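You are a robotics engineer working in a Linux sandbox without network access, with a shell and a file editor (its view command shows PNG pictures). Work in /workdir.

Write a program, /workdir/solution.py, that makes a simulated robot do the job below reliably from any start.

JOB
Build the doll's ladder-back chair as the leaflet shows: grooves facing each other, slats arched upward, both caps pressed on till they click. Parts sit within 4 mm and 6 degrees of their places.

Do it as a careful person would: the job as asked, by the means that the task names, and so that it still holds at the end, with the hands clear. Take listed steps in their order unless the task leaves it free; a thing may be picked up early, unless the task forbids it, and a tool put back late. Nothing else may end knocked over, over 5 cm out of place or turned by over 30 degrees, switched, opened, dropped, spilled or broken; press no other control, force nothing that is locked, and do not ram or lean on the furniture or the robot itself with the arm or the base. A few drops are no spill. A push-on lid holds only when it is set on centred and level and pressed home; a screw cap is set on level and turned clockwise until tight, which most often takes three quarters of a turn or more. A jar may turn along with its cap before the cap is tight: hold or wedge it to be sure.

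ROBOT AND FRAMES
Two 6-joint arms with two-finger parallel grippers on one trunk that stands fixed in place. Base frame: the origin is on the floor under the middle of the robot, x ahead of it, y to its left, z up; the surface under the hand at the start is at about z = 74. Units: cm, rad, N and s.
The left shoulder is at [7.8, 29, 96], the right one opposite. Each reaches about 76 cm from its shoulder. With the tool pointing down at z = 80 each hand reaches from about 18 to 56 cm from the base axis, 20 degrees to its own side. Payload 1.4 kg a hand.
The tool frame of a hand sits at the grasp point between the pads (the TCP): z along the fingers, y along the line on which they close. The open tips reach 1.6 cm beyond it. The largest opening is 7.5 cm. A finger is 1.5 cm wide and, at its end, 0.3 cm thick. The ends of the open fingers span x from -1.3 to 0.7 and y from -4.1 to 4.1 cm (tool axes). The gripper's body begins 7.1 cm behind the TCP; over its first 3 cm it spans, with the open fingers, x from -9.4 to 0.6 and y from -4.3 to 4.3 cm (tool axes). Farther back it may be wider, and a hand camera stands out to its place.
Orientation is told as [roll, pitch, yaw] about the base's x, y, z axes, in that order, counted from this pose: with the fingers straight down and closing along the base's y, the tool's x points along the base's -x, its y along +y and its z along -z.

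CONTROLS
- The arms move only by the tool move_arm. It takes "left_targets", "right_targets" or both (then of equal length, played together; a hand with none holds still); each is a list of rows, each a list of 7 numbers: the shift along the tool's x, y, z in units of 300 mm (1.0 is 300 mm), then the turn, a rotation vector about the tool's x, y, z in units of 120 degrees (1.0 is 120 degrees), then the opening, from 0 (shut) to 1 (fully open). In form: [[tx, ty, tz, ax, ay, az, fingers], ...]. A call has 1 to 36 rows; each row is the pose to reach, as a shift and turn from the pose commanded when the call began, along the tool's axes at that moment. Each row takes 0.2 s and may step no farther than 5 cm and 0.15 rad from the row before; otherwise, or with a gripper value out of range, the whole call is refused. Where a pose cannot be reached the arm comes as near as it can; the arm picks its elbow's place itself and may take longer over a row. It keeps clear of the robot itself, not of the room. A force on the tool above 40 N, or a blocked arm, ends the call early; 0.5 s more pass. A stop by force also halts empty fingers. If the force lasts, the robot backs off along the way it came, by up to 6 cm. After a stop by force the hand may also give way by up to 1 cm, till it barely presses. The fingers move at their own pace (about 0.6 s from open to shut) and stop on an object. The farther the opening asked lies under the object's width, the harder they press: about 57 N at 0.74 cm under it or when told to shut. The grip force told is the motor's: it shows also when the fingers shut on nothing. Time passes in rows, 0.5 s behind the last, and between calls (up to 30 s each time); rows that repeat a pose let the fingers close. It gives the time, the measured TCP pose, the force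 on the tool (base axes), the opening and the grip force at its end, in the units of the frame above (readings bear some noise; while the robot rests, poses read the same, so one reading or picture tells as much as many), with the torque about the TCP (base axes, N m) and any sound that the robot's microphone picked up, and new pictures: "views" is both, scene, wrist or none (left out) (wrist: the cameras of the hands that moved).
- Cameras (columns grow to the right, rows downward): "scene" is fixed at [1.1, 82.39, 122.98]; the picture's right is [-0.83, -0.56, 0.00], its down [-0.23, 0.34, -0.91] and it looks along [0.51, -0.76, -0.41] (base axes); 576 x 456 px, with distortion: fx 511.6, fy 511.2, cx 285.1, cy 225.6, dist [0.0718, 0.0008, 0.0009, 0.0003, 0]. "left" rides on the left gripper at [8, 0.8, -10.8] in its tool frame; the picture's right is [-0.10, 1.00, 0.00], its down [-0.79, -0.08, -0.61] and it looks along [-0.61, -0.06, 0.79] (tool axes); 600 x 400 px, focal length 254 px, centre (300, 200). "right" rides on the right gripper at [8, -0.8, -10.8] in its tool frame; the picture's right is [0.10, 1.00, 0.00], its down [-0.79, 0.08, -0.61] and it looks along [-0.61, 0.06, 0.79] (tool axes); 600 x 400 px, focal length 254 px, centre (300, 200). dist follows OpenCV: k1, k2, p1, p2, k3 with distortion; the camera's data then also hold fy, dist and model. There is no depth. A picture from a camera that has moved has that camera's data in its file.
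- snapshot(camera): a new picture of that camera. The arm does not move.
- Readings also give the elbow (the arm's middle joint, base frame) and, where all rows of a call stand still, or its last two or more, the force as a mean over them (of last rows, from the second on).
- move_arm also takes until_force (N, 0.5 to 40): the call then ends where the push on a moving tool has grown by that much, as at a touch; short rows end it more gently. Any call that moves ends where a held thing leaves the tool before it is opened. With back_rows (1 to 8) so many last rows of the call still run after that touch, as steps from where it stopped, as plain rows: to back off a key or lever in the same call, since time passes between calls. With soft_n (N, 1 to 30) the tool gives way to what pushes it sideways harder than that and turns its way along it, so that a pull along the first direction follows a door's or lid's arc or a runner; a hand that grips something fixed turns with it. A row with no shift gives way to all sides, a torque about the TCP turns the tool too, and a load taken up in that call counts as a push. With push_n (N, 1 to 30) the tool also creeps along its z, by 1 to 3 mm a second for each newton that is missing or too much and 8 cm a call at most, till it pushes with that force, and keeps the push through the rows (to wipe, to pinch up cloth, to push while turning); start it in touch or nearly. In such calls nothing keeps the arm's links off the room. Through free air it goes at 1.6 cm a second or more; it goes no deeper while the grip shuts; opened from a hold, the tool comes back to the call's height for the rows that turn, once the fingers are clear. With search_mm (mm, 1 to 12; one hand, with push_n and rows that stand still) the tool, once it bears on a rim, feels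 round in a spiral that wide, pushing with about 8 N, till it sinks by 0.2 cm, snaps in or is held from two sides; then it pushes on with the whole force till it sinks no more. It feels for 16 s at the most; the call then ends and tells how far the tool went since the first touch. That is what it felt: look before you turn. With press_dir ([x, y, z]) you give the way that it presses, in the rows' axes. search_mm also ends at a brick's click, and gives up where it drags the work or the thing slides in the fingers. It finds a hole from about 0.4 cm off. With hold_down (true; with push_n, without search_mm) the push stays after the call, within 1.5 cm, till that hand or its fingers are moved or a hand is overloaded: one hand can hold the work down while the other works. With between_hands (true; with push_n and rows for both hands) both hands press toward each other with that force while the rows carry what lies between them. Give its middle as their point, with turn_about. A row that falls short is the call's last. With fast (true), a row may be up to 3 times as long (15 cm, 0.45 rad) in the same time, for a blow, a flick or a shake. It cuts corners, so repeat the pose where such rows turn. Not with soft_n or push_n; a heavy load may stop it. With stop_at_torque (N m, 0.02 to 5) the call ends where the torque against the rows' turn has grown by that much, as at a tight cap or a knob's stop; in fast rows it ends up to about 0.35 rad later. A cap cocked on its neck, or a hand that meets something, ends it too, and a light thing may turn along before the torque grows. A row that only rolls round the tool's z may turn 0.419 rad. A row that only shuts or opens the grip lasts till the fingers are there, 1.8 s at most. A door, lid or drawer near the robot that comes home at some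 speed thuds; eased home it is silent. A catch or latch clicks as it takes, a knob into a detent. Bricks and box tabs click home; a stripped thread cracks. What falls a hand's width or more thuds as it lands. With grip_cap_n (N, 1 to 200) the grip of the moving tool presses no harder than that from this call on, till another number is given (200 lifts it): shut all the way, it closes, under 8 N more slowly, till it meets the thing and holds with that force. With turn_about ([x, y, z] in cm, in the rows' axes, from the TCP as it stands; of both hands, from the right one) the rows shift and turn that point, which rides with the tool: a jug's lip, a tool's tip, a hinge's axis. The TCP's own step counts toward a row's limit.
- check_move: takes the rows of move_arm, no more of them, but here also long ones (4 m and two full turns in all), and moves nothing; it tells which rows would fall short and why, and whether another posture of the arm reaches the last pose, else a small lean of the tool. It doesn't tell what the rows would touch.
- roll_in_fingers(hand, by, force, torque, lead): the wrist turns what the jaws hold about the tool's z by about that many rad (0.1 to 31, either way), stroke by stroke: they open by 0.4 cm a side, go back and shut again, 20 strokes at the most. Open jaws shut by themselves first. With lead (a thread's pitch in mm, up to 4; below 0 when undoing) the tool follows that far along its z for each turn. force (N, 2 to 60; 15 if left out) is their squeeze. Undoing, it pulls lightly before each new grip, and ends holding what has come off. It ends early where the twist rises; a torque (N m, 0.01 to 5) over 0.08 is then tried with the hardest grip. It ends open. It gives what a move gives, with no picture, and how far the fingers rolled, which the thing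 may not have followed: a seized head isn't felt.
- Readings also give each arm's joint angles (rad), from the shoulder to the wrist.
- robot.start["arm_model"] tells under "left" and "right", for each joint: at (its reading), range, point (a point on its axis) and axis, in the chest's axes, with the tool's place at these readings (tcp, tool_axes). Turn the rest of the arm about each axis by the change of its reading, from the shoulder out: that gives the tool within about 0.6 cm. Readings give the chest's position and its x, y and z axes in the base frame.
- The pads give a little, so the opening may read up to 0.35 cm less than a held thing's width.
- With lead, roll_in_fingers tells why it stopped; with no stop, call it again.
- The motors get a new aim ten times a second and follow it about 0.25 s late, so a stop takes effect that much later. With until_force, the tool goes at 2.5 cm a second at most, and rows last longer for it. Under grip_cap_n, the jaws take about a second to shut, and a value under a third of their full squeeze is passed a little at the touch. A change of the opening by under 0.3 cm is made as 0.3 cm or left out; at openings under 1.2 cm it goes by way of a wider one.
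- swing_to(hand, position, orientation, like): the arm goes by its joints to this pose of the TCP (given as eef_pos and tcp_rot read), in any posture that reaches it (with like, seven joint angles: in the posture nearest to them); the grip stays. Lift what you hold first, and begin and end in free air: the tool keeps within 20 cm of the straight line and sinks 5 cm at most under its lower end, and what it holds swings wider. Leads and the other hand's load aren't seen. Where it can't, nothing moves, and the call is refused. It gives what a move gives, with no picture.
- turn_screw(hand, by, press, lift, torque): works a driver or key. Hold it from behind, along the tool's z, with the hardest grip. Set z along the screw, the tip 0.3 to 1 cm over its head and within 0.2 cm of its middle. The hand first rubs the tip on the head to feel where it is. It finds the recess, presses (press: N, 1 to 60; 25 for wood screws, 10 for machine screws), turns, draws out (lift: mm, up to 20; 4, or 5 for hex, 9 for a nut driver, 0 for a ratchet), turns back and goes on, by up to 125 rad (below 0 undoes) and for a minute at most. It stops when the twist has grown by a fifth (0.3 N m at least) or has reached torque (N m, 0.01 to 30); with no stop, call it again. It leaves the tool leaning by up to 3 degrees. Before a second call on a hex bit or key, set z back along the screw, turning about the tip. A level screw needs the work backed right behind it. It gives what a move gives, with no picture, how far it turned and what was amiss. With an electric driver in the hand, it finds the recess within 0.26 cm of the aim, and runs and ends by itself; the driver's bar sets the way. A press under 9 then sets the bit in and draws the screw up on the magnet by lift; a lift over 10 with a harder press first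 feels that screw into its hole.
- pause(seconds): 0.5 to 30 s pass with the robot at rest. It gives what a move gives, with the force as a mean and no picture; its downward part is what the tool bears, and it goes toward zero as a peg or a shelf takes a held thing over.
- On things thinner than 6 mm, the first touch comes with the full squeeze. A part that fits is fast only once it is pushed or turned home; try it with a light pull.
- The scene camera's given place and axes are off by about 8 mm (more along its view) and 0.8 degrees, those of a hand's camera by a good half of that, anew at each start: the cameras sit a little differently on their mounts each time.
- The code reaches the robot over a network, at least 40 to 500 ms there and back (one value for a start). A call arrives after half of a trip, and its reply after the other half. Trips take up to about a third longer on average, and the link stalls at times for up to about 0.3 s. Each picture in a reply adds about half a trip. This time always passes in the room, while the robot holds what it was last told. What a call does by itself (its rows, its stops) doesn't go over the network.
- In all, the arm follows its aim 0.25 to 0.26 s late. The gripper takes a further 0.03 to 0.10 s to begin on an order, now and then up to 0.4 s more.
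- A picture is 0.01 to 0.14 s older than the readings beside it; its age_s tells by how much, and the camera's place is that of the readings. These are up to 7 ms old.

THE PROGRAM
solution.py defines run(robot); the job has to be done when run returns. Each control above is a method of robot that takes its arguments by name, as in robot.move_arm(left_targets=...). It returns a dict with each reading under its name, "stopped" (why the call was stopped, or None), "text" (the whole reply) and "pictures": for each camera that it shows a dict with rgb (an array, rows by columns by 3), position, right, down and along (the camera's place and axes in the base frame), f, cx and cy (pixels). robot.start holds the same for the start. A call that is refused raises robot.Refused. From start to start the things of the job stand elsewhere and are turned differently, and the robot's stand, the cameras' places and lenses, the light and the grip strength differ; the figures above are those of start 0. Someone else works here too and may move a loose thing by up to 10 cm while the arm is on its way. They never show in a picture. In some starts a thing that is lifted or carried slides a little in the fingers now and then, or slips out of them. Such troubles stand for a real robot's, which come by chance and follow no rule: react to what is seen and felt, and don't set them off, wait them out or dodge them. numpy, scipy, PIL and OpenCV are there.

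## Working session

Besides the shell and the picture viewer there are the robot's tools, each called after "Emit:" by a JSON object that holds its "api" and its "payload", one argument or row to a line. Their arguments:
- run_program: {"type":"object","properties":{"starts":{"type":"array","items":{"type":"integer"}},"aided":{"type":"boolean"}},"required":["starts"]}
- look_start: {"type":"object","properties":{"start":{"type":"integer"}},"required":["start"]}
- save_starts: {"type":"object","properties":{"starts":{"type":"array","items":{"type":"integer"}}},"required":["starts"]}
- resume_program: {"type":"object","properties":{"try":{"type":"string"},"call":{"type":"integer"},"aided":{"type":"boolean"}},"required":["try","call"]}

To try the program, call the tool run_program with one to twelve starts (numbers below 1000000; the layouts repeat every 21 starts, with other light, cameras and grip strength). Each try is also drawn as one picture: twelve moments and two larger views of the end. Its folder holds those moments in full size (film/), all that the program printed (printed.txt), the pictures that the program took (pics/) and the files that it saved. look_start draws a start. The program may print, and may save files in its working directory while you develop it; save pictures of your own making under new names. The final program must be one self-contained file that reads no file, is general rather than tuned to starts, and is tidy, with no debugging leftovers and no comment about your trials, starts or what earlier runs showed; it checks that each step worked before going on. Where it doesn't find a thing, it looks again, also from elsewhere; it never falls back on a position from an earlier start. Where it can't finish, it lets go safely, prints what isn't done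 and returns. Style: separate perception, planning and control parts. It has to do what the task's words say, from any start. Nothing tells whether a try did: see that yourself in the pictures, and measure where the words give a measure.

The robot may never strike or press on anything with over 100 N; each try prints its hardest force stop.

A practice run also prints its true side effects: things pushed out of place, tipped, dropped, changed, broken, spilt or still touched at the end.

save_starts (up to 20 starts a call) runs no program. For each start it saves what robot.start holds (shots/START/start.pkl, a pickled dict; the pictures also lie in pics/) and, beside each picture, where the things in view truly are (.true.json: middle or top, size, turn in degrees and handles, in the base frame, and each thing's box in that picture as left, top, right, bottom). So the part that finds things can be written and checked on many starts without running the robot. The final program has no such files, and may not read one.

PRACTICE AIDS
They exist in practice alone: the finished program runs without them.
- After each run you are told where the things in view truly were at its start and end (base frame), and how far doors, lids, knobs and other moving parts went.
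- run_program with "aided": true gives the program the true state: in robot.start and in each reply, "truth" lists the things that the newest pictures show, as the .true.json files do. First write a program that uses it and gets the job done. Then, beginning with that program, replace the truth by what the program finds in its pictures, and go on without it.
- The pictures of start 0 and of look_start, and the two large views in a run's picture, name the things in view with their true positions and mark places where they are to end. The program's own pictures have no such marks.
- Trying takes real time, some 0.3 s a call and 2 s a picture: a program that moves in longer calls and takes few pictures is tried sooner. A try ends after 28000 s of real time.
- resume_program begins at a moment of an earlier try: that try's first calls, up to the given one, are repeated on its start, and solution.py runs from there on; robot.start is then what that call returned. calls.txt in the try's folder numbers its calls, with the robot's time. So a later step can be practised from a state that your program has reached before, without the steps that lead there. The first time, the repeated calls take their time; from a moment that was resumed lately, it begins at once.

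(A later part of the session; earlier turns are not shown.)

```bash
cd /workdir && cat src/p4_control.py src/p5_handling.py
```

```text
# =============================================================================
# Control
# =============================================================================

class Arm:
    """Drives one soft-jointed arm. Goals are true poses of the tool, as the scene estimates them."""

    WIDEST = 7.5
    MOST_LEAD = 0.03
    RUN_UP = np.array([0.018, 0.028, 0.02, 0.025, 0.022, 0.025])

    def __init__(self, robot, side, planner):
        self.robot, self.side, self.planner = robot, side, planner
        self.scene, self.model = planner.scene, planner.arms[side]
        self.hand = self.scene.hands[side]
        self.reply = robot.start
        self.aim = self.hand.read.T         # the commanded pose
        self.opening = self.WIDEST          # the commanded opening
        self.clicked = False                # whether something was heard to click home
        self.lead = np.zeros(6)             # how far the joints' aims lie ahead of where they come to rest

    @property
    def tcp(self):
        return self.hand.tcp.world

    @property
    def load(self):
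        return next((thing for thing in self.scene.things if thing.parent is self.hand.tcp), None)

    @property
    def hold(self):
        return Grasp(inverse(self.load.T), self.hand.width, self.hand.width, 0.0)

    @property
    def empty(self):
        return self.hand.width < 0.15

    @property  #DEV
    def force(self):  #DEV
        return np.array(self.reply.get(self.side + '_mean force', self.reply[self.side + '_contact_force']))  #DEV
  #DEV
    def _play(self, aims, openings=None, **options):
        """Runs through commanded poses, one each 0.2 s unless a step is too long for that."""
        rows, last = [], self.aim
        for aim, opening in zip(aims, [self.opening] * len(aims) if openings is None else openings):
            distance, angle = gap(last, aim)
            count = int(max(distance / 4.5, angle / 8)) + 1
            rows += [(between(last, aim, (k + 1) / count), opening) for k in range(count)]
            last = aim
        while rows:
            batch = list(itertools.takewhile(lambda row: gap(self.aim, row[0])[1] < 115, rows[:36]))
            rows = rows[len(batch):]
            units = np.repeat([30, np.radians(120)], 3)
            targets = [np.r_[to_twist(inverse(self.aim) @ aim) / units, opening / self.WIDEST].tolist() for aim, opening in batch]
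            self.reply = self.robot.move_arm(**{self.side + '_targets': targets}, **options)
            self.scene.follow(self.reply, self.side)
            self.aim, self.opening = batch[-1]
            self.clicked |= bool(re.search(r'heard:.*(snap|click)', self.reply['text']))
            self._check()

    def _check(self):
        """Raises a trouble if the last call ended early or the load is gone."""
        fault = self.reply['stopped'] or ('out of reach' in self.reply['text']) * f'the {self.side} hand has fallen short'
        if fault:
            self.aim = self.hand.read.T
        if self.load and (self.empty or 'left the tool' in fault):
            fault = f'the {self.load.kind} has slipped out'
            self.scene.forget(self.load)
        if fault:
            raise Trouble(fault)

    def _joints_for(self, tcp):
        return self.model.joints(self.planner.as_read(self.side, tcp)) + self.lead

    def _aims(self, joints):
        return [self.model.tcp(np.clip(q, self.model.low + 0.015, self.model.high - 0.015)) for q in joints]

    def follow(self, poses, opening=None):
        self.opening = self.opening if opening is None else opening
        self._play(self._aims([self._joints_for(T) for T in poses + poses[-1:]]))

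    def travel(self, goal, opening=None):
        """Goes to a goal on a path that is clear."""
        way = self.planner.path(self.side, goal, opening)
        if not way:
            raise Trouble(f'the {self.side} hand has no free way')
        self.follow(way, opening)

    def glide(self, goal, step=0.5):
        """Goes straight to a goal."""
        start, end = self.model.joints(self.aim), self._joints_for(goal)
        distance, angle = gap(self.aim, self.model.tcp(end))
        shares = np.linspace(0, 1, int(max(distance, angle / 3) / step) + 2)[1:]
        line = [self.model.joints(between(self.model.tcp(start), self.model.tcp(end), share)) for share in shares]
        self._play(self._aims(line + [end]))

    def settle(self, goal, trust=1.0, up=Z):
        """Comes down on a goal with every joint from the same side as ever, so that friction and play repeat.

        What the joints then still trail by is learnt, as far as `trust` says.
        """
        if np.linalg.norm(np.cross(goal[:3, 3] - self.tcp[:3, 3], up)) > 5:
            raise Trouble(f'the {self.side} hand is not where it should be')
        end = self._joints_for(goal)
        above = self._joints_for(shift(*up) @ goal) - end
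        sense = np.where(np.abs(above) > 1e-3, np.sign(above), 1)
        sense[4] = -1
        run_up = sense * np.maximum(np.abs(above), self.RUN_UP)
        top = self.model.tcp(end + run_up)
        way_up = [between(self.aim, top, share) for share in np.linspace(0, 1, int(gap(self.aim, top)[0]) + 2)[1:]]
        self._play(self._aims([self.model.joints(T) for T in way_up] + [end + k * run_up for k in (1, 0.7, 0.4, 0.2, 0.07, 0, 0)]))
        trail = self.model.joints(self.aim) - self.model.joints(self.hand.read.T)
        self.lead += trust * (np.clip(trail, -self.MOST_LEAD, self.MOST_LEAD) - self.lead)

    def press(self, point, *stages):
        """Leans on what the tool touches at a point. Each stage is a pose of the tool and the force to push with there."""
        joints = [self.model.joints(self.aim)]
        for goal, force in stages:
            end = self._joints_for(goal)
            end = end + self.model.give(end, force, point)
            joints += list(np.linspace(joints[-1], end, int(np.abs(end - joints[-1]).max() / 0.012) + 2)[1:])
        self._play(self._aims(joints[1:] + joints[-1:]))

    def grip(self, width):
        """Shuts the fingers, slowly till they are about to touch. Unless they stop at this width, they open again."""
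        before, holds = self.opening, False
        openings = list(np.arange(width + 0.1, before - 0.3, 0.5)[::-1]) + [0.0] * 2
        try:
            self._play([self.aim] * len(openings), openings)
            DBG('grip', self.hand.width, self.force)
            holds = abs(self.hand.width - width) < 0.35 and not self.empty
        finally:
            if not holds:
                self.open(before)
        return holds

    def open(self, opening):
        self._play([self.aim] * 2, [opening] * 2)

    def snapshot(self):
        self.scene.see(self.side, self.robot.snapshot(camera=self.side)['pictures'][self.side])


class Handler:
    """What the two arms can do together: look for things, take them, pass them on and put them in."""

    def __init__(self, robot):
        self.scene = Scene(robot.start)
        self.planner = Planner(robot.start, self.scene)
        self.arms = {side: Arm(robot, side, self.planner) for side in SIDES}
        self.frame = self.scene.frame

    def other(self, arm):
        return self.arms[other_side(arm.side)]

    # ---- Looking

    def look(self, arms=None, things=None):
        """Takes pictures and updates the scene. Returns the things that are not where they were thought to be."""
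        for arm in arms or self.arms.values():
            if arm.side not in self.scene.views:
                arm.snapshot()
        astray = self.scene.track(things or self.scene.known())
        if astray: DBG('astray', [t.kind for t in astray], *self.scene.report)  #DEV
        return astray

    def observe(self, arm, touched=0.0):
        """Looks at the part in a hand and at the chair with both cameras; a touch may have shifted them."""
        scene = self.scene
        scene.loosen(self.frame, touched * spread(0, 0, 0.04, 0.6, 0.6))
        scene.loosen(arm.hand.tcp, touched * loose(0.1, 0.5))
        for thing in [self.frame, arm.load] + scene.fitted(scene.posts):
            scene.jolt(thing, touched)
        return self.look(things=scene.family(self.frame) + [arm.load]) & {self.frame, arm.load}

    def verify(self, arm, touched=0.0):
        for thing in self.observe(arm, touched):
            raise Trouble(f'the {thing.kind} is not where it was')

    def gauge(self, arm):
        arm.snapshot()
        self.scene.gauge(arm.load)

    def search(self, wanted, goals, least):
        """Takes each hand to a goal and looks from there for the wanted things. Tells whether all are known then."""
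        scene = self.scene
        for arm in self.arms.values():
            self.reach(arm, goals(arm), 0.0)
        for thing in self.look() & set(wanted + scene.boards):
            if not thing.held:
                scene.forget(thing)
        for thing in wanted:
            if not thing.known and thing.parent is None and (scene.boards[0].known or thing is scene.boards[0]):
                demand = min(least, scene.SURE_MATCH) if thing.kind in ('board', 'frame') else least
                found = scene.find(thing, 14, demand) or scene.find(thing, np.inf, demand)
                DBG('find', thing.kind, found, thing.centre, heading(thing.world[:3, 0]), tilt(thing.world))
        return all(thing.known for thing in wanted)

    def survey(self, wanted):
        """Looks over the table, from more places and with less demand if need be, till the wanted things are found."""
        planner = self.planner

        def close_by(arm):
            missed = next(thing for thing in wanted if not thing.known)
            if arm.load or missed.centre[2] < TABLE_Z:
                return planner.lookout(arm.side)
            return planner.viewpoint(arm.side, np.r_[missed.centre[:2], TABLE_Z + 1.5] + circle(4, 0, 6), 55)

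        lookouts = [lambda arm, number=number: planner.lookout(arm.side, number) for number in range(4)]
        for least, goals in itertools.product((0.57, 0.48), lookouts[:1] + [close_by] + lookouts[1:]):
            if self.search(wanted, goals, least):
                return

    def watch(self, worker, points, elevation):
        """Brings the idle hand's camera to where it sees the points from the side."""
        arm = self.other(worker)
        across = heading(np.mean(points, 0) - worker.hand.camera.position)
        arm.travel(self.planner.viewpoint(arm.side, points, elevation, across), 0.0)

    # ---- Taking and putting down

    def rest(self, arm):
        goal = self.planner.lookout(arm.side)
        if gap(arm.tcp, goal)[0] > 4:
            arm.travel(goal)

    def reach(self, arm, goal, opening=None):
        """Takes a hand to a goal; the other one steps back first if it is in the way."""
        planner = self.planner
        rooms = [planner.clearance(arm.side, T, planner.obstacles(arm.side, both), opening, True)
                 for T in (goal, between(arm.tcp, goal, 0.5)) for both in (True, False)]
        if all(shared >= min(alone, planner.ROOM_TO_PASS) for shared, alone in (rooms[:2], rooms[2:])):
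            if way := planner.path(arm.side, goal, opening):
                return arm.follow(way, opening)
        self.rest(self.other(arm))
        return arm.travel(goal, opening)

    def approach(self, arm, part, grasp):
        """Steers a hand by sight to just short of a grasp. Tells whether the part was still there."""
        scene, T = self.scene, grasp.lean @ grasp.T
        up = -(part.world @ T)[:3, 2] if part.held else Z

        def short_by(distance):
            return shift(*distance * up) @ part.world @ T

        rise = 4.5 if part.held else part.vertices[:, 2].max() + 3.2 - short_by(0)[2, 3]
        if part.held:
            arm.travel(short_by(rise + 1), grasp.opening)
        else:
            self.reach(arm, short_by(rise + 1), grasp.opening)
            scene.jolt(part.lineage[-1])
        arm.settle(short_by(rise), up=up)
        for _ in range(5):
            if part in self.look([arm]):
                return False
            miss = np.abs(to_twist(inverse(short_by(0.4)) @ arm.tcp)[:3])
            DBG('approach', part.kind, tw(inverse(short_by(0.4)) @ arm.tcp), *scene.report)
            if (miss < (0.22, 0.12, 0.22)).all():
                break
            arm.settle(short_by(0.4), 0.7, up)
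        return True

    def pick(self, arm, part, grasp, lift=0.0):
        """Takes a part from where it rests, or out of the other hand."""
        scene = self.scene
        if not self.approach(arm, part, grasp):
            scene.distrust(part)
            raise Trouble(f'the {part.kind} is not where it was')
        goal = part.world @ grasp.lean @ grasp.T
        tip = apply(goal, 1.6 * Z)
        arm.glide(raised(goal, -0.25 * (tip[2] < scene.ground(tip) + 0.25)), 0.2)
        off = to_twist(inverse(goal) @ arm.tcp) * (1, 0, 1, 0, 1, 0)
        if not arm.grip(grasp.width):
            scene.distrust(part)
            raise Trouble(f'the fingers did not close on the {part.kind}')
        scene.hold(part, arm.hand, inverse(grasp.T @ from_twist(off)))
        if lift:
            arm.glide(raised(arm.tcp, lift + 1.3))

    def change_hold(self, giver, targets):
        """Passes a part to the other hand, or lays it down handily, as a step toward a hold that gets it to one of the targets."""
        part, taker = giver.load, self.other(giver)
        self.gauge(giver)
        plan = self.planner.relay(part, [(giver.side, giver.hold)], targets)
        if plan is None:
            self.lay_down(giver, targets)
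            return
        meeting, grasp = plan[1]
        DBG('hand over', giver.side, meeting[:3, 3], self.planner.arms[giver.side].joints(meeting), tw(grasp.T))
        self.rest(taker)
        giver.travel(meeting)
        self.gauge(giver)
        taker.travel(part.world @ grasp.T @ shift(z=-5.5), grasp.opening)
        try:
            self.pick(taker, part, grasp)
            giver.open(giver.hand.width + 1.0)
        finally:
            idle = giver if taker.load else taker
            idle.glide(idle.tcp @ shift(z=-5), 1.0)
        self.rest(giver)

    def take(self, part, targets, lift):
        """Gets a part into a hand that can bring it to one of the targets. Gives that arm and the target's number."""
        planner = self.planner
        for _ in range(7):
            arm = next((arm for arm in self.arms.values() if arm.load is part), None)
            if arm:
                number = planner.best_place(arm.side, arm.hold, targets, 0.5)[1]
                if number is not None and (held_from_above(part) or part.kind == 'cap'):
                    return arm, number
                self.change_hold(arm, targets)
            elif choice := planner.first_hold(part, targets):
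                DBG(part.kind, choice[0], tw(choice[1].T), tilt(choice[1].lean))
                self.pick(self.arms[choice[0]], part, choice[1], 0 if self.scene.fitted([part]) else lift)
            else:
                raise Trouble(f'no hand can take the {part.kind} as it lies')
        raise Trouble(f'no hand gets a good hold of the {part.kind}')

    def let_go(self, arm, parent, T, doubt, room=2.0):
        part = arm.load
        self.scene.put(part, parent, T, doubt)
        arm.open(min(arm.hand.width + room, arm.WIDEST))

    def set_down(self, arm, place):
        """Lowers the thing in a hand to a place just under it, lets go and looks whether it stays there."""
        thing, goal = arm.load, place @ inverse(arm.load.T)
        arm.settle(raised(goal, 0.8))
        arm.glide(raised(goal, -0.1), 0.25)
        self.let_go(arm, None, level_with(place, thing.world), spread())
        self.scene.jolt(thing, 1.5)
        arm.glide(raised(arm.tcp, 4), 1.0)
        if thing in self.look([arm]):
            raise Trouble(f'the {thing.kind} is not where it was put')

    def shove(self, thing, grasps, goal):
        """Carries a thing low over the table to a goal's spot, and turns it toward the goal."""
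        side, grasp, angle = self.planner.shove(thing, grasps, goal)
        DBG('shove', side, grasp.T[:3, 3], angle, goal[:2, 3])
        arm, rest = self.arms[side], thing.world
        self.pick(arm, thing, grasp, 1.0)
        self.rest(self.other(arm))
        count = int(max(gap(rest, goal)[0] / 1.2, abs(angle) / 5)) + 2
        way = [slide(level_with(rest, thing.world), goal[:3, 3], angle, share) for share in np.linspace(0, 1, count)]
        arm.follow([raised(T, 1.8) @ inverse(thing.T) for T in way])
        self.set_down(arm, way[-1])

    def lay_down(self, arm, targets=()):
        """Leaves the part in a hand on a free bit of the table."""
        place = self.planner.resting_place(arm.side, arm.load, targets)
        DBG('lay down', arm.side, place[:3, 3])
        self.reach(arm, raised(place @ arm.hold.T, 3))
        self.set_down(arm, place)

    # ---- Putting in

    def offer(self, arm, mating, elevation):
        """Carries a part to above its opening, high enough even if it slides in the fingers, and sets the other hand to watch."""
        for height in (2.5 + self.scene.overhang(mating.part), 3.5):
            self.gauge(arm)
            self.reach(arm, mating.tool(z=height))
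        self.watch(arm, apply(mating.opening, corners((-0.5, 0.5), (-0.5, 0.5), (0.1, 1.5))), elevation)
        arm.settle(mating.tool(z=2.4))
        self.scene.jolt(mating.part, 3)
        self.scene.jolt(self.frame)
        self.look()
        DBG('offer', mating.offset, tw(mating.part.T), *self.scene.report)
        self.verify(arm)
        arm.settle(mating.tool(z=1.0), 0.6)
        self.verify(arm, 0.3)
        DBG('offer', mating.offset, *self.scene.report)

    def engage(self, arm, matings, wiggle=0.0, leeway=0.45):
        """Lowers a part till each of its points in turn has entered its opening, and tries anew where one lands on a rim.

        It feels about by `wiggle` on the way down; a point that is more than `leeway` off has gone past its opening.
        """
        stood = self.frame.world
        for attempt in range(16):
            arm.settle(matings[0].tool(z=0.45), 0.35)
            self.verify(arm, 1.0 if attempt else 0.3)
            DBG('hover', matings[0].offset, tw(inverse(matings[0].tool()) @ arm.tcp)[3:], min(self.scene.report, key=lambda r: r[3:]))
            if gap(stood, self.frame.world)[0] > 2 or tilt(self.frame.world) > 4:
                raise Trouble('the chair has shifted')
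            if np.abs(matings[0].offset[:2]).max() > 0.22:
                continue
            for mating, depth in zip(matings, (0.5, 0.7)):
                heights = np.arange(0.3, -depth, -0.035 if wiggle else -0.2)
                sway = wiggle * np.sin(np.outer(np.arange(len(heights)), (1.1, 1.45)) + self.scene.random.uniform(0, 2 * np.pi, 2))
                arm.follow([mating.tool(x, y, z) for (x, y), z in zip(sway, heights)] + [mating.tool(z=-depth)])
                self.verify(arm, 1.0)
                DBG('DOWN', mating.offset, arm.force, min(self.scene.report, key=lambda r: r[3:]))
                if mating.offset[2] > -0.2 or np.abs(mating.offset[:2]).max() > leeway:
                    break
            else:
                return
        raise Trouble(f'the {arm.load.kind} does not go in')
```

```bash
cd /workdir && cat src/p6_job.py
```

```text
# =============================================================================
# The job
# =============================================================================

class Builder(Handler):
    """Carries out the leaflet's steps and checks each of them."""

    PATIENCE = 8            # setbacks with one part before it gives up

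    def __init__(self, robot):
        super().__init__(robot)
        self.done, self.clicked = [], []

    def to_do(self):
        """The parts that are not yet done, in the leaflet's order; of like ones, any that is under way comes first."""
        scene = self.scene
        return [part for parts in (scene.posts, scene.slats, scene.caps, [scene.pad])
                for part in sorted(parts, key=lambda part: (not part.held, not scene.fitted([part]), part.parent is not None))
                if part not in self.done]

    def sits(self, part, near=0.3, square=4.0):
        """Whether a part is seen in its place, within a distance and an angle."""
        distance, angle = self.scene.misfit(part)
        DBG('sits', part.kind, distance, angle, part.kind == 'slat' and self.scene.bite(part), *self.scene.report)
        return distance < near and angle < square and (part.kind != 'slat' or self.scene.bite(part) > 0.1)

    def place_chair(self, part):
        """Sets the chair where both arms can work on it, and out of the way of the next part."""
        planner, stands = self.planner, self.frame.world
        handy = np.linalg.norm(stands[:3, 3] - planner.BEST_SITE) < 4 and gap(stands, planner.stance(stands[:3, 3]))[1] < 15
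        if handy and (part.parent or planner.picks(part, all_grasps_for(part.kind))):
            return
        for _ in range(5):
            goal = planner.site(part)
            distance, angle = gap(self.frame.world, goal)
            if distance < 1.5 and angle < (20 if self.done else 10):
                return
            self.shove(self.frame, grasps_for('frame'), goal)
        raise Trouble('the chair does not come to stand where it should')

    def withdraw(self, arm, way):
        """Takes an opened hand away from the chair and looks how that stands."""
        scene = self.scene
        arm.glide(shift(*way) @ arm.tcp, 1.2)
        scene.put(self.frame, None, on_table(self.frame.world), flat(0.4, 3))
        for post in scene.fitted(scene.posts):
            scene.jolt(post)
        return self.look()

    def fit_post(self, post):
        inside, places = bool(self.scene.fitted([post])), [place for _, place in self.scene.places(post)]
        arm, number = self.take(post, [self.frame.world @ place for place in places], 3.0)
        place = places[number]
        mating = Mating(post, (0, 0, 0), pose(place[:3, :3], 0), self.frame, place[:3, 3] + TENON * Z)
        if not inside:
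            self.offer(arm, mating, 35)
            self.engage(arm, [mating], 0.3)
        for force in (2, 5, 9, 14):
            arm.press(post.position, (mating.tool(z=-TENON), -force * Z))
            self.observe(arm, 1.0)
            DBG('seat', mating.offset, arm.force)
            if mating.offset[2] < 0.12 - TENON:
                break
        if mating.offset[2] > -TENON / 2:
            raise Trouble('the post jams in its socket')
        self.let_go(arm, self.frame, place, spread(0.02, 0.02, 0.2, 0.7, 0.7, 1.5), 2.8)
        if post in self.withdraw(arm, 8.5 * Z) or not self.sits(post):
            raise Trouble('the post is not home in its socket')

    def face_chair(self):
        """Brings the right hand's camera square before the chair's back."""
        back = apply(self.frame.world, [apply(rung, (x, -1, 2)) for rung in RUNGS for x in (-2.5, 2.5)])
        self.reach(self.arms['right'], self.planner.viewpoint('right', back, 25, heading(self.frame.world[:3, 0])), 0.0)
        return back

    def fit_slat(self, slat):
        scene = self.scene
        if not scene.fitted([slat]):
            self.thread_slat(slat)
        for _ in range(3):
            self.face_chair()
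            slat.known = False
            self.look()
            if scene.choose(slat, scene.in_grooves(slat))[0] < scene.FAIR_MATCH:
                scene.forget(slat)
                raise Trouble('the slat is not in the grooves')
            if self.sits(slat):
                return
            self.push_home(slat, slat_band(0)[1] * Z)
        raise Trouble('the slat sticks in the grooves')

    def thread_slat(self, slat):
        """Enters a slat's ends into the grooves, one after the other, and slides it down as far as the hand can follow."""
        scene, rung = self.scene, self.scene.places(slat)[0][1]
        arm, number = self.take(slat, [self.frame.world @ GROOVES_TOP @ way for way in EITHER_WAY], 2.0)
        way = EITHER_WAY[number]
        ahead = int(np.sign((way @ inverse(slat.T))[0, 2]))
        matings = []
        for m in (ahead, -ahead):
            post, = (post for post in scene.posts if post.T[0, 3] * m > 0)
            matings.append(Mating(slat, apply(way, m * SLAT_OUTER * X), turn(Y, 6 * ahead) @ way, post, (0.44, 0, POST_TOP)))
        sliding = Mating(slat, (0, 0, 0), way, self.frame, GROOVES_TOP[:3, 3])
        self.offer(arm, matings[0], 25)
        for _ in range(5):
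            self.engage(arm, matings, leeway=0.26)
            obstacles = self.planner.obstacles(arm.side, False)
            depths = np.linspace(1.0, GROOVES_TOP[2, 3] - rung[2, 3], 30)
            depth = max([1.0, *itertools.takewhile(lambda d: self.planner.clearance(arm.side, sliding.tool(z=-d), obstacles) > 1.3, depths)])
            arm.glide(sliding.tool(z=-1.0))
            arm.glide(sliding.tool(z=-depth))
            self.observe(arm, 1.0)
            DBG('slid', depth, sliding.offset, scene.bite(slat), arm.force)
            if scene.bite(slat) > 0.13:
                self.let_go(arm, self.frame, rung @ way, spread(0.05, 0.05, 0.1, 0.7, 0.7, 0.7), 1.6)
                slat.known = False
                self.withdraw(arm, (depth + 1.5) * Z)
                slat.known = True
                return
            arm.glide(sliding.tool(z=2.0))
            self.verify(arm, 1.0)
        raise Trouble('an end of the slat keeps missing its groove')

    def push_home(self, part, point, beyond=np.zeros(3)):
        """Sets the shut fingertips on a part in the chair, pushes it down and draws it toward its place, or a little beyond."""
        host, place = self.scene.places(part)[0]
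        part.known = False
        choice = self.planner.transfer(part, pokes_at(point), [host.world @ place])
        part.known = True
        if choice is None:
            raise Trouble(f'no hand gets at the {part.kind}')
        arm, poke = self.arms[choice[0]], choice[1]
        DBG('poke', arm.side, tw(poke.T))
        if self.approach(arm, part, poke):
            start, home = part.world @ poke.T, raised(host.world @ place @ poke.T, -0.3)
            down = raised(start, home[2, 3] - start[2, 3])
            arm.glide(down, 0.3)
            arm.press(apply(down, 1.6 * Z), (down, -2 * Z), (pose(down[:3, :3], home[:3, 3] + beyond), -2 * Z))
            self.scene.put(part, host, place, spread(0.1, 0.1, 0.2, 3, 2, 2))
            self.withdraw(arm, start[:3, 3] + 3 * Z - arm.tcp[:3, 3])

    def fit_cap(self, cap):
        inside, places = bool(self.scene.fitted([cap])), self.scene.places(cap)
        if inside and cap.parent in self.clicked:
            return
        arm, number = self.take(cap, [post.world @ place for post, place in places], 2.0)
        post, place = places[number]
        if not inside:
            mating = Mating(cap, (0, 0, 0), turn(Z, heading((post.T @ place)[:3, 0])), post, PIN_TOP * Z)
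            self.offer(arm, mating, 15)
            self.engage(arm, [mating])
        try:
            self.press_cap(arm, post, self.scene.places(post)[0][1] @ place)
        finally:
            if arm.load:
                self.let_go(arm, post, place, spread(0.03, 0.03, 0.1, 1, 1))
        if cap in self.withdraw(arm, 4 * Z):
            raise Trouble('the cap is not on its pin')
        if post not in self.clicked:
            raise Trouble('the cap has yet to be pressed home')

    def press_cap(self, arm, post, home):
        """Presses the cap in hand straight down, ever harder till it clicks. One that is held from the side is only set on."""
        cap, arm.clicked = arm.load, False
        for force in (4, 9, 13, 16, 19, 22, 26, 30) if held_from_above(cap) else [1]:
            goal = on_table(self.frame.world) @ home @ inverse(cap.T)
            arm.press(cap.position, (goal, -force * Z))
            if arm.clicked:
                self.clicked.append(post)
                break
            self.observe(arm, 1.0)
            DBG('press', force, cap.seen_from(post)[:3, 3], arm.force, tilt(cap.seen_from(post)), tilt(post.world), tilt(self.frame.world))
        arm.press(cap.position, (goal, 0 * Z))

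    def fit_pad(self, pad):
        if not self.scene.fitted([pad]):
            self.lay_in_pad(pad)
        for _ in range(3):
            self.scene.loosen(pad, spread(0.1, 0.1, 0.2, 3, 2, 2))
            if pad in self.examine():
                raise Trouble('the pad is not in the seat')
            if self.sits(pad, 0.25, 3.5):
                return
            self.push_home(pad, PAD_TOP * Z, -0.9 * self.frame.world[:3, 1])
        raise Trouble('the pad does not lie flat in the seat')

    def lay_in_pad(self, pad):
        """Sets the pad's front edge into the recess, with the hand leaning away from the chair's back, and lets it sink in."""
        front, lean = (0, RECESS_Y[0] + 0.3, SEAT_Z), turn(X, 15)
        arm, number = self.take(pad, [self.frame.world @ shift(*front) @ lean @ shift(y=PAD_Y) @ way for way in EITHER_WAY], 2.0)
        way = EITHER_WAY[number]
        mating = Mating(pad, apply(way, -PAD_Y * Y), lean @ way, self.frame, front)
        self.offer(arm, mating, 40)
        self.engage(arm, [mating], 0.2)
        arm.glide(mating.tool(y=-0.45, z=-0.4), 0.15)
        self.let_go(arm, self.frame, SEAT @ way, spread(0.05, 0.1, 0.2, 4, 1, 1), 0.8)
        self.withdraw(arm, -4 * arm.tcp[:3, 2])

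    def examine(self):
        """Looks the chair over from two sides, with the hands off it. Returns the things that are not where they should be."""
        self.watch(self.arms['right'], self.face_chair(), 30)
        return self.look()

    def inspect(self):
        for part in self.done:
            self.scene.loosen(part, loose(0.1, 1))
        astray = self.examine()
        for part in self.done:
            if part in astray or (part.kind != 'cap' and not self.sits(part, 0.4, 6.0)):
                self.done.remove(part)
                raise Trouble(f'the {part.kind} has left its place')

    def back_off(self, empty_hands):
        """After a setback: lifts the hands clear and, if so told, lays down what they hold."""
        for arm in self.arms.values():
            if arm.load is self.frame:
                self.set_down(arm, on_table(self.frame.world))
            elif self.planner.clearance(arm.side, arm.tcp, self.planner.obstacles(arm.side, False), loaded=True) < 3.0:
                arm.glide(raised(arm.tcp, 4), 1.0)
            if arm.load and empty_hands:
                self.lay_down(arm)

    def work(self):
        """Goes on from wherever the job stands till it is finished."""
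        scene = self.scene
        steps = {'post': self.fit_post, 'slat': self.fit_slat, 'cap': self.fit_cap, 'pad': self.fit_pad}
        self.survey(scene.boards + [self.frame] + self.to_do())
        while self.to_do():
            part = self.to_do()[0]
            for thing in (self.frame, part):
                if not thing.known:
                    raise Trouble(f'the {thing.kind} is nowhere to be seen')
            self.place_chair(part)
            steps[part.kind](part)
            self.done.append(part)
        self.inspect()

    def leave(self):
        """Lets go of everything and takes the hands away."""
        for _ in range(3):
            try:
                self.back_off(True)
                for arm in self.arms.values():
                    self.rest(arm)
                return
            except Trouble as trouble:
                print(f'Setback: {trouble}.')

    def build(self):
        self.scene.calibrate()
        setbacks = []           # for each setback, how many parts were done by then
        while setbacks.count(len(self.done)) < self.PATIENCE:
            try:
                if setbacks:
                    self.back_off(setbacks.count(len(self.done)) == self.PATIENCE // 2)
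                self.work()
                break
            except Trouble as trouble:
                DBG('TROUBLE', trouble)
                print(f'Setback: {trouble}.')
                setbacks.append(len(self.done))
        self.leave()
        print('Not done: ' + ', '.join(part.kind for part in self.to_do()) + '.' if self.to_do() else 'The chair is built.')


def run(robot):
    Builder(robot).build()
```

```bash
cd /workdir && cat src/p2b_scene.py
```

```text
# One way in which a kind of thing can rest, and how its tint then stands out. `probes` are pairs of points
# inside and outside it, tried at each of `yaws` every `step` cm; `rests` are the poses that look alike to them.
Pattern = namedtuple('Pattern', 'tint probes yaws step rests doubt')


def border_probes(long, wide, z, margin, count):
    """Pairs of points just inside and just outside a level rectangle."""
    pairs = []
    for m, along in itertools.product((-1, 1), np.linspace(-0.7, 0.7, count)):
        pairs.append([(m * (long + out), along * wide, z) for out in (-margin, margin)])
        pairs.append([(along * long, m * (wide + out), z) for out in (-margin, margin)])
    return np.array(pairs)


def strip_probes(middle, aside, beyond):
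    """Pairs of points on the middle line of a strip, and beside it or beyond its ends."""
    pairs = [(point, point + m * aside) for point in middle for m in (-1, 1)]
    return np.array(pairs + [(middle[0], middle[0] - beyond), (middle[-1], middle[-1] + beyond)])


def turned(step, rest=np.eye(4), span=360):
    return [turn(Z, yaw) @ rest for yaw in range(0, span, step)]


def post_pattern(slope, doubt):
    """A post that lies, or leans on something, with either end down."""
    axis = shift(z=POST_HALF + 7 * np.sin(np.radians(slope))) @ turn(Y, 90 - slope)
    rests = [axis @ turn(X, flip) @ shift(z=-PIN_TOP / 2) @ roll for flip in (0, 180) for roll in turned(90)]
    probes = apply(axis, strip_probes(np.linspace(-6.5, 6.5, 8)[:, None] * Z, 1.9 * Y, 2.5 * Z))
    return Pattern('wood', probes, range(0, 360 if slope else 180, 6), 0.7, rests, doubt)


def patterns_for(kind):
    askew = spread(0.5, 0.5, 0.4, 7, 7, 7)
    if kind == 'board':
        return [Pattern('board', border_probes(12.25, 12.25, BOARD_TOP, 1.6, 5), range(0, 90, 6), 1.2, turned(90), flat(1, 4))]
    if kind == 'frame':
        return [Pattern('wood', border_probes(4.7, 4.7, SEAT_Z, 1.4, 4), range(0, 90, 15), 1.0, turned(30), flat(1.6, 9))]
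    if kind == 'pad':
        return [Pattern('pad', border_probes(PAD_X, PAD_Y, 1.3, 1.0, 3), range(0, 180, 15), 0.8, turned(45, span=180), flat(0.7, 12))]
    if kind == 'cap':
        rests = [np.eye(4)] + turned(45, shift(-1.25, 0, COLLAR_RADIUS) @ turn(Y, 86))
        return [Pattern('wood', np.stack([circle(0.3, 1.2, 10), circle(2.0, 1.2, 10)], 1), [0], 0.4, rests, flat(0.5, 15))]
    if kind == 'post':
        return [post_pattern(slope, askew) for slope in (0, 12, 25, 38, 52)]
    xs = np.linspace(-3.3, 3.3, 7)
    middle, lying = np.c_[xs, 0 * xs, slat_band(xs).mean(0)], shift(0, -1.8, 0.2) @ turn(X, -90)
    return [Pattern('wood', strip_probes(apply(rest, middle), 1.3 * rest[:3, 2], 1.4 * X), range(0, span, 12), 0.5, [rest], askew)
            for rest, span in ((lying, 360), (np.eye(4), 180))]


class Scene(Tracker):
    """The things of the job: where they are, and how to find them when they are not known."""

    def __init__(self, start):
        super().__init__(start)
        post, slat, cap = post_shape(), slat_shape(), CapShape()
        racks = [(-5, y) for y in (7, 0, -7)]
        self.frame, self.pad = self._new('frame', frame_shape()), self._new('pad', pad_shape())
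        self.posts = [self._new('post', post) for _ in range(2)]
        self.slats = [self._new('slat', slat) for _ in racks]
        self.caps = [self._new('cap', cap) for _ in range(2)]
        self.boards = [self._new('board', board_shape((6, 6), racks)), self._new('board', board_shape((-6, 6), []))]
        self.holders = {'post': [(board, shift(x, 6, BOARD_TOP) @ turn(Z, -90)) for board, x in zip(self.boards[::-1], (-6, 6))],
                        'slat': [(self.boards[0], shift(*rack, BOARD_TOP)) for rack in racks]}
        for part, holder in zip(self.posts + self.slats, self.holders['post'] + self.holders['slat']):
            part.parent, part.T = holder
            self.loosen(part, spread(0.04, 0.04, 0.03, 1 if part.kind == 'slat' else 0.3, 0.3, 0.7))
        self.decoys = []        # places that looked like a part from afar but not from close by

    def _new(self, kind, shape):
        self.things.append(self.add(Node(kind, shape=shape), spread()))
        return self.things[-1]

    def known(self):
        return [thing for thing in self.things if thing.known]

    def family(self, head):
        """A thing and all that rides on it."""
        return [thing for thing in self.things if head in thing.lineage]

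    def fitted(self, parts):
        """Those of the parts that are in the chair, the lowest first."""
        return sorted((part for part in parts if self.frame in part.lineage), key=lambda part: part.position[2])

    def forget(self, head):
        for thing in self.family(head):
            thing.known = False
        head.parent, head.T = None, head.world

    def distrust(self, part):
        """Notes that a loose part was not to be had where it seemed to be."""
        if not part.held:
            self.decoys.append(part.centre)
            self.forget(part)

    def ground(self, points):
        """The height of the table or board under each point."""
        height = np.full(np.shape(points)[:-1], TABLE_Z)
        for board in self.boards:
            if board.known:
                over = (np.abs(apply(inverse(board.world), points)[..., :2]) < (12, 12.5)).all(-1)
                height = np.where(over, TABLE_Z + BOARD_TOP, height)
        return height

    def vacant(self, part, places):
        """Those of the places (host and pose in it) that no other part of this kind takes up."""
        others = [thing for thing in self.known() if thing.kind == part.kind and thing is not part]
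        return [(host, T) for host, T in places
                if host.known and not any(other.parent is host and gap(other.T, T)[0] < 2.5 for other in others)]

    def places(self, part):
        """Where a part may go in the chair as it stands: pairs of a host and a pose in it."""
        if part.kind == 'post':
            places = self.vacant(part, [(self.frame, socket) for socket in SOCKETS])
        elif part.kind == 'cap':
            places = self.vacant(part, [(post, T) for post in self.fitted(self.posts) for T in turned(20, ON_PIN)])
        else:
            place = RUNGS[(self.fitted(self.slats) + [part]).index(part)] if part.kind == 'slat' else SEAT
            places = [(self.frame, place @ way) for way in EITHER_WAY]
        if self.fitted([part]):
            return [min(places, key=lambda place: np.dot(gap(place[0].world @ place[1], part.world), (100, 1)))]
        return places

    def misfit(self, part):
        """How far, and by what angle, a part in the chair is from its place."""
        (host, place), centre = self.places(part)[0], part.shape.centre
        T = inverse(place) @ part.seen_from(host)
        return np.linalg.norm(apply(T, centre) - centre), tilt(T) if part.kind == 'cap' else gap(T, np.eye(4))[1]

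    def in_grooves(self, slat):
        """The poses at which a slat could have come to rest between the posts."""
        (frame, lowest), doubt = self.places(slat)[0], spread(0.1, 0.1, 0.3, 1, 1.5, 1)
        return [(frame, raised(lowest, height), doubt) for height in np.arange(0, GROOVES_TOP[2, 3] - lowest[2, 3] - 0.4, 0.7)]

    def _niches(self, part):
        """The holders, and the places in the chair, that a lost part could have fallen into."""
        holders = [(host, T @ roll, spread(0.6, 0.15, 0.4, 5, 7, 4)) for host, T in self.vacant(part, self.holders.get(part.kind, []))
                   for roll in turned(90 if part.kind == 'post' else 360)]
        if part.kind == 'slat':
            return holders + (self.in_grooves(part) if len(self.fitted(self.posts)) == 2 and self.frame.known else [])
        if part.kind in ('post', 'cap') and self.frame.known:
            return holders + [(host, T, spread(0.1, 0.1, 0.4, 3, 3, 3)) for host, T in self.places(part)]
        return holders

    def _unexplained(self, view):
        """The pixels that show neither a hand nor a thing that is known."""
        mask = np.zeros(view.image.shape[:2], np.uint8)
        to_camera = inverse(view.camera.world)
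        for node in self.blockers():
            for solid in node.shape.solids if node.kind != 'board' else ():
                points = apply(node.world, solid)
                if apply(to_camera, points)[:, 2].min() > 1:
                    cv2.fillConvexPoly(mask, cv2.convexHull(view.project(points)[0].round().astype(np.int32)), 1)
        return cv2.dilate(mask, np.ones((5, 5))) == 0

    def _spots(self, thing, step, within):
        """Points on all that a thing could rest on, up to some distance from where it was last."""
        spots = corners(np.arange(26, 68, step), np.arange(-62, 62, step), [TABLE_Z])
        spots = spots[np.linalg.norm(spots[:, :2] - thing.centre[:2], axis=1) < within]
        spots[:, 2] = self.ground(spots)
        if thing.kind == 'board':
            return spots[spots[:, 2] == TABLE_Z]
        on_seat = (np.linalg.norm(spots - self.frame.position, axis=1) < 5) & self.frame.known
        return np.vstack([spots, spots[on_seat] + (SEAT_Z + RECESS_Z) / 2 * Z])

    def _sightings(self, views, pattern, spots):
        """The spots at which a pattern stands out in the views, each with how clearly."""
        tints = {view: np.where(self._unexplained(view), view.tints[pattern.tint], np.nan) for view in views}

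        def contrasts(view, points):
            pixels, shown = view.project(points)
            values = np.where(shown, tints[view][view.index(pixels)], np.nan)
            return np.tanh(1.5 * (values[..., 0] - values[..., 1]))

        scores = []
        for yaw in pattern.yaws:
            contrast = np.hstack([contrasts(view, spots[:, None, None] + apply(turn(Z, yaw), pattern.probes)) for view in views])
            scores.append(np.nansum(contrast, 1) / np.maximum(np.isfinite(contrast).sum(1) + 1, 0.7 * len(pattern.probes)))
        scores, sightings = np.array(scores), []
        while scores.size and scores.max() > 0.3 and len(sightings) < 4:
            k, best = np.unravel_index(scores.argmax(), scores.shape)
            close = np.linalg.norm(spots - spots[best], axis=1) < np.abs(pattern.probes[..., :2]).max()
            middle = spots[close & (scores[k] > 0.95 * scores[k, best])].mean(0)
            sightings.append((scores[k, best], shift(*middle[:2], spots[best, 2]) @ turn(Z, pattern.yaws[k])))
            scores[:, close] = 0
        return sightings

    def choose(self, thing, options):
        """Fits a thing from each of some supposed places (arguments of `put`) and keeps the best. Gives its match."""
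        before, views, family, outcomes = self.save(), list(self.views.values()), self.family(thing), []
        for number, option in enumerate(options):
            self.restore(before)
            self.put(thing, *option)
            for member in family:
                member.known = True
            for view in sorted(views, key=lambda view: np.linalg.norm(view.camera.position - thing.position)):
                self.fit([view], family)
            outcomes.append((self.evidence(views, family), -number, self.save()))
        _, number, state = max(outcomes)
        self.restore(state)
        matches = [self.match([view], member) for view in views for member in family]
        matches = [match for match in matches if match is not None]
        return (np.mean(matches) + min(matches)) / 2 if matches else 0.0, -number

    def gauge(self, part):
        """Finds how a part sits in the fingers, however far it may have slid down in them."""
        tool, before = part.parent, self.save()
        outcomes = []
        for drop in np.arange(0, self.overhang(part), 0.9):
            self.restore(before)
            part.T = inverse(tool.world) @ raised(part.world, -drop)
            self.jolt(part, 4)
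            self.fit(self.views.values(), [part])
            outcomes.append(((self.match(self.views.values(), part) or 0.0) + 0.04 * (drop == 0), -drop, self.save()))
        DBG('gauge', np.array([outcome[0] for outcome in outcomes]))
        self.restore(max(outcomes)[2] if max(outcomes)[0] > self.SURE_MATCH else before)

    @staticmethod
    def overhang(part):
        """How far a held part could slide down before it left the fingers."""
        return max(part.vertices[:, 2].max() - apply(part.parent.world, 1.6 * Z)[2], 0.5)

    def bite(self, slat):
        """How deep the ends of a slat reach into the grooves, at the least."""
        ends = apply(slat.world, [(m * SLAT_OUTER, 0, SLAT_HEIGHT / 2) for m in (-1, 1)])
        return min(POST_HALF - apply(inverse(post.world), ends)[:, 0].min() for post in self.posts)

    def _rest_at(self, thing, T, pattern):
        """Tries each way of resting at a place, and again round the best one. Gives the match."""
        match, number = self.choose(thing, [(None, T @ rest, pattern.doubt, T) for rest in pattern.rests])
        if match > self.FAIR_MATCH / 2:
            T = thing.world @ inverse(pattern.rests[number])
            match, _ = self.choose(thing, [(None, T @ rest, pattern.doubt, T) for rest in pattern.rests])
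        return match

    def find(self, thing, within=np.inf, least=Tracker.SURE_MATCH):
        """Looks for a thing in the current views, up to some distance from where it was last."""
        self.forget(thing)
        before, outcomes = self.save(), [(least, self.save())]
        views = list(self.views.values())
        groups = [[view] for view in views] if thing.kind in ('board', 'frame') else [views]
        sightings = [(score, T, pattern) for pattern in patterns_for(thing.kind) for group in groups
                     for score, T in self._sightings(group, pattern, self._spots(thing, pattern.step, within))]
        for score, T, pattern in [(0, None, None)] + sorted(sightings, key=lambda sighting: -sighting[0])[:6]:
            self.restore(before)
            if pattern:
                match = self._rest_at(thing, T, pattern)
            else:
                match = self.choose(thing, self._niches(thing))[0] if self._niches(thing) else 0.0
            match -= 0.1 * any(np.linalg.norm(thing.centre - decoy) < 2 for decoy in self.decoys)
            if match > 0.3: DBG('   try', thing.kind, score, match, thing.centre, tilt(thing.world))  #DEV
            outcomes.append((match, self.save()))
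            if match > self.CLEAR_MATCH:
                break
        self.restore(max(outcomes, key=lambda outcome: outcome[0])[1])
        return thing.known
```

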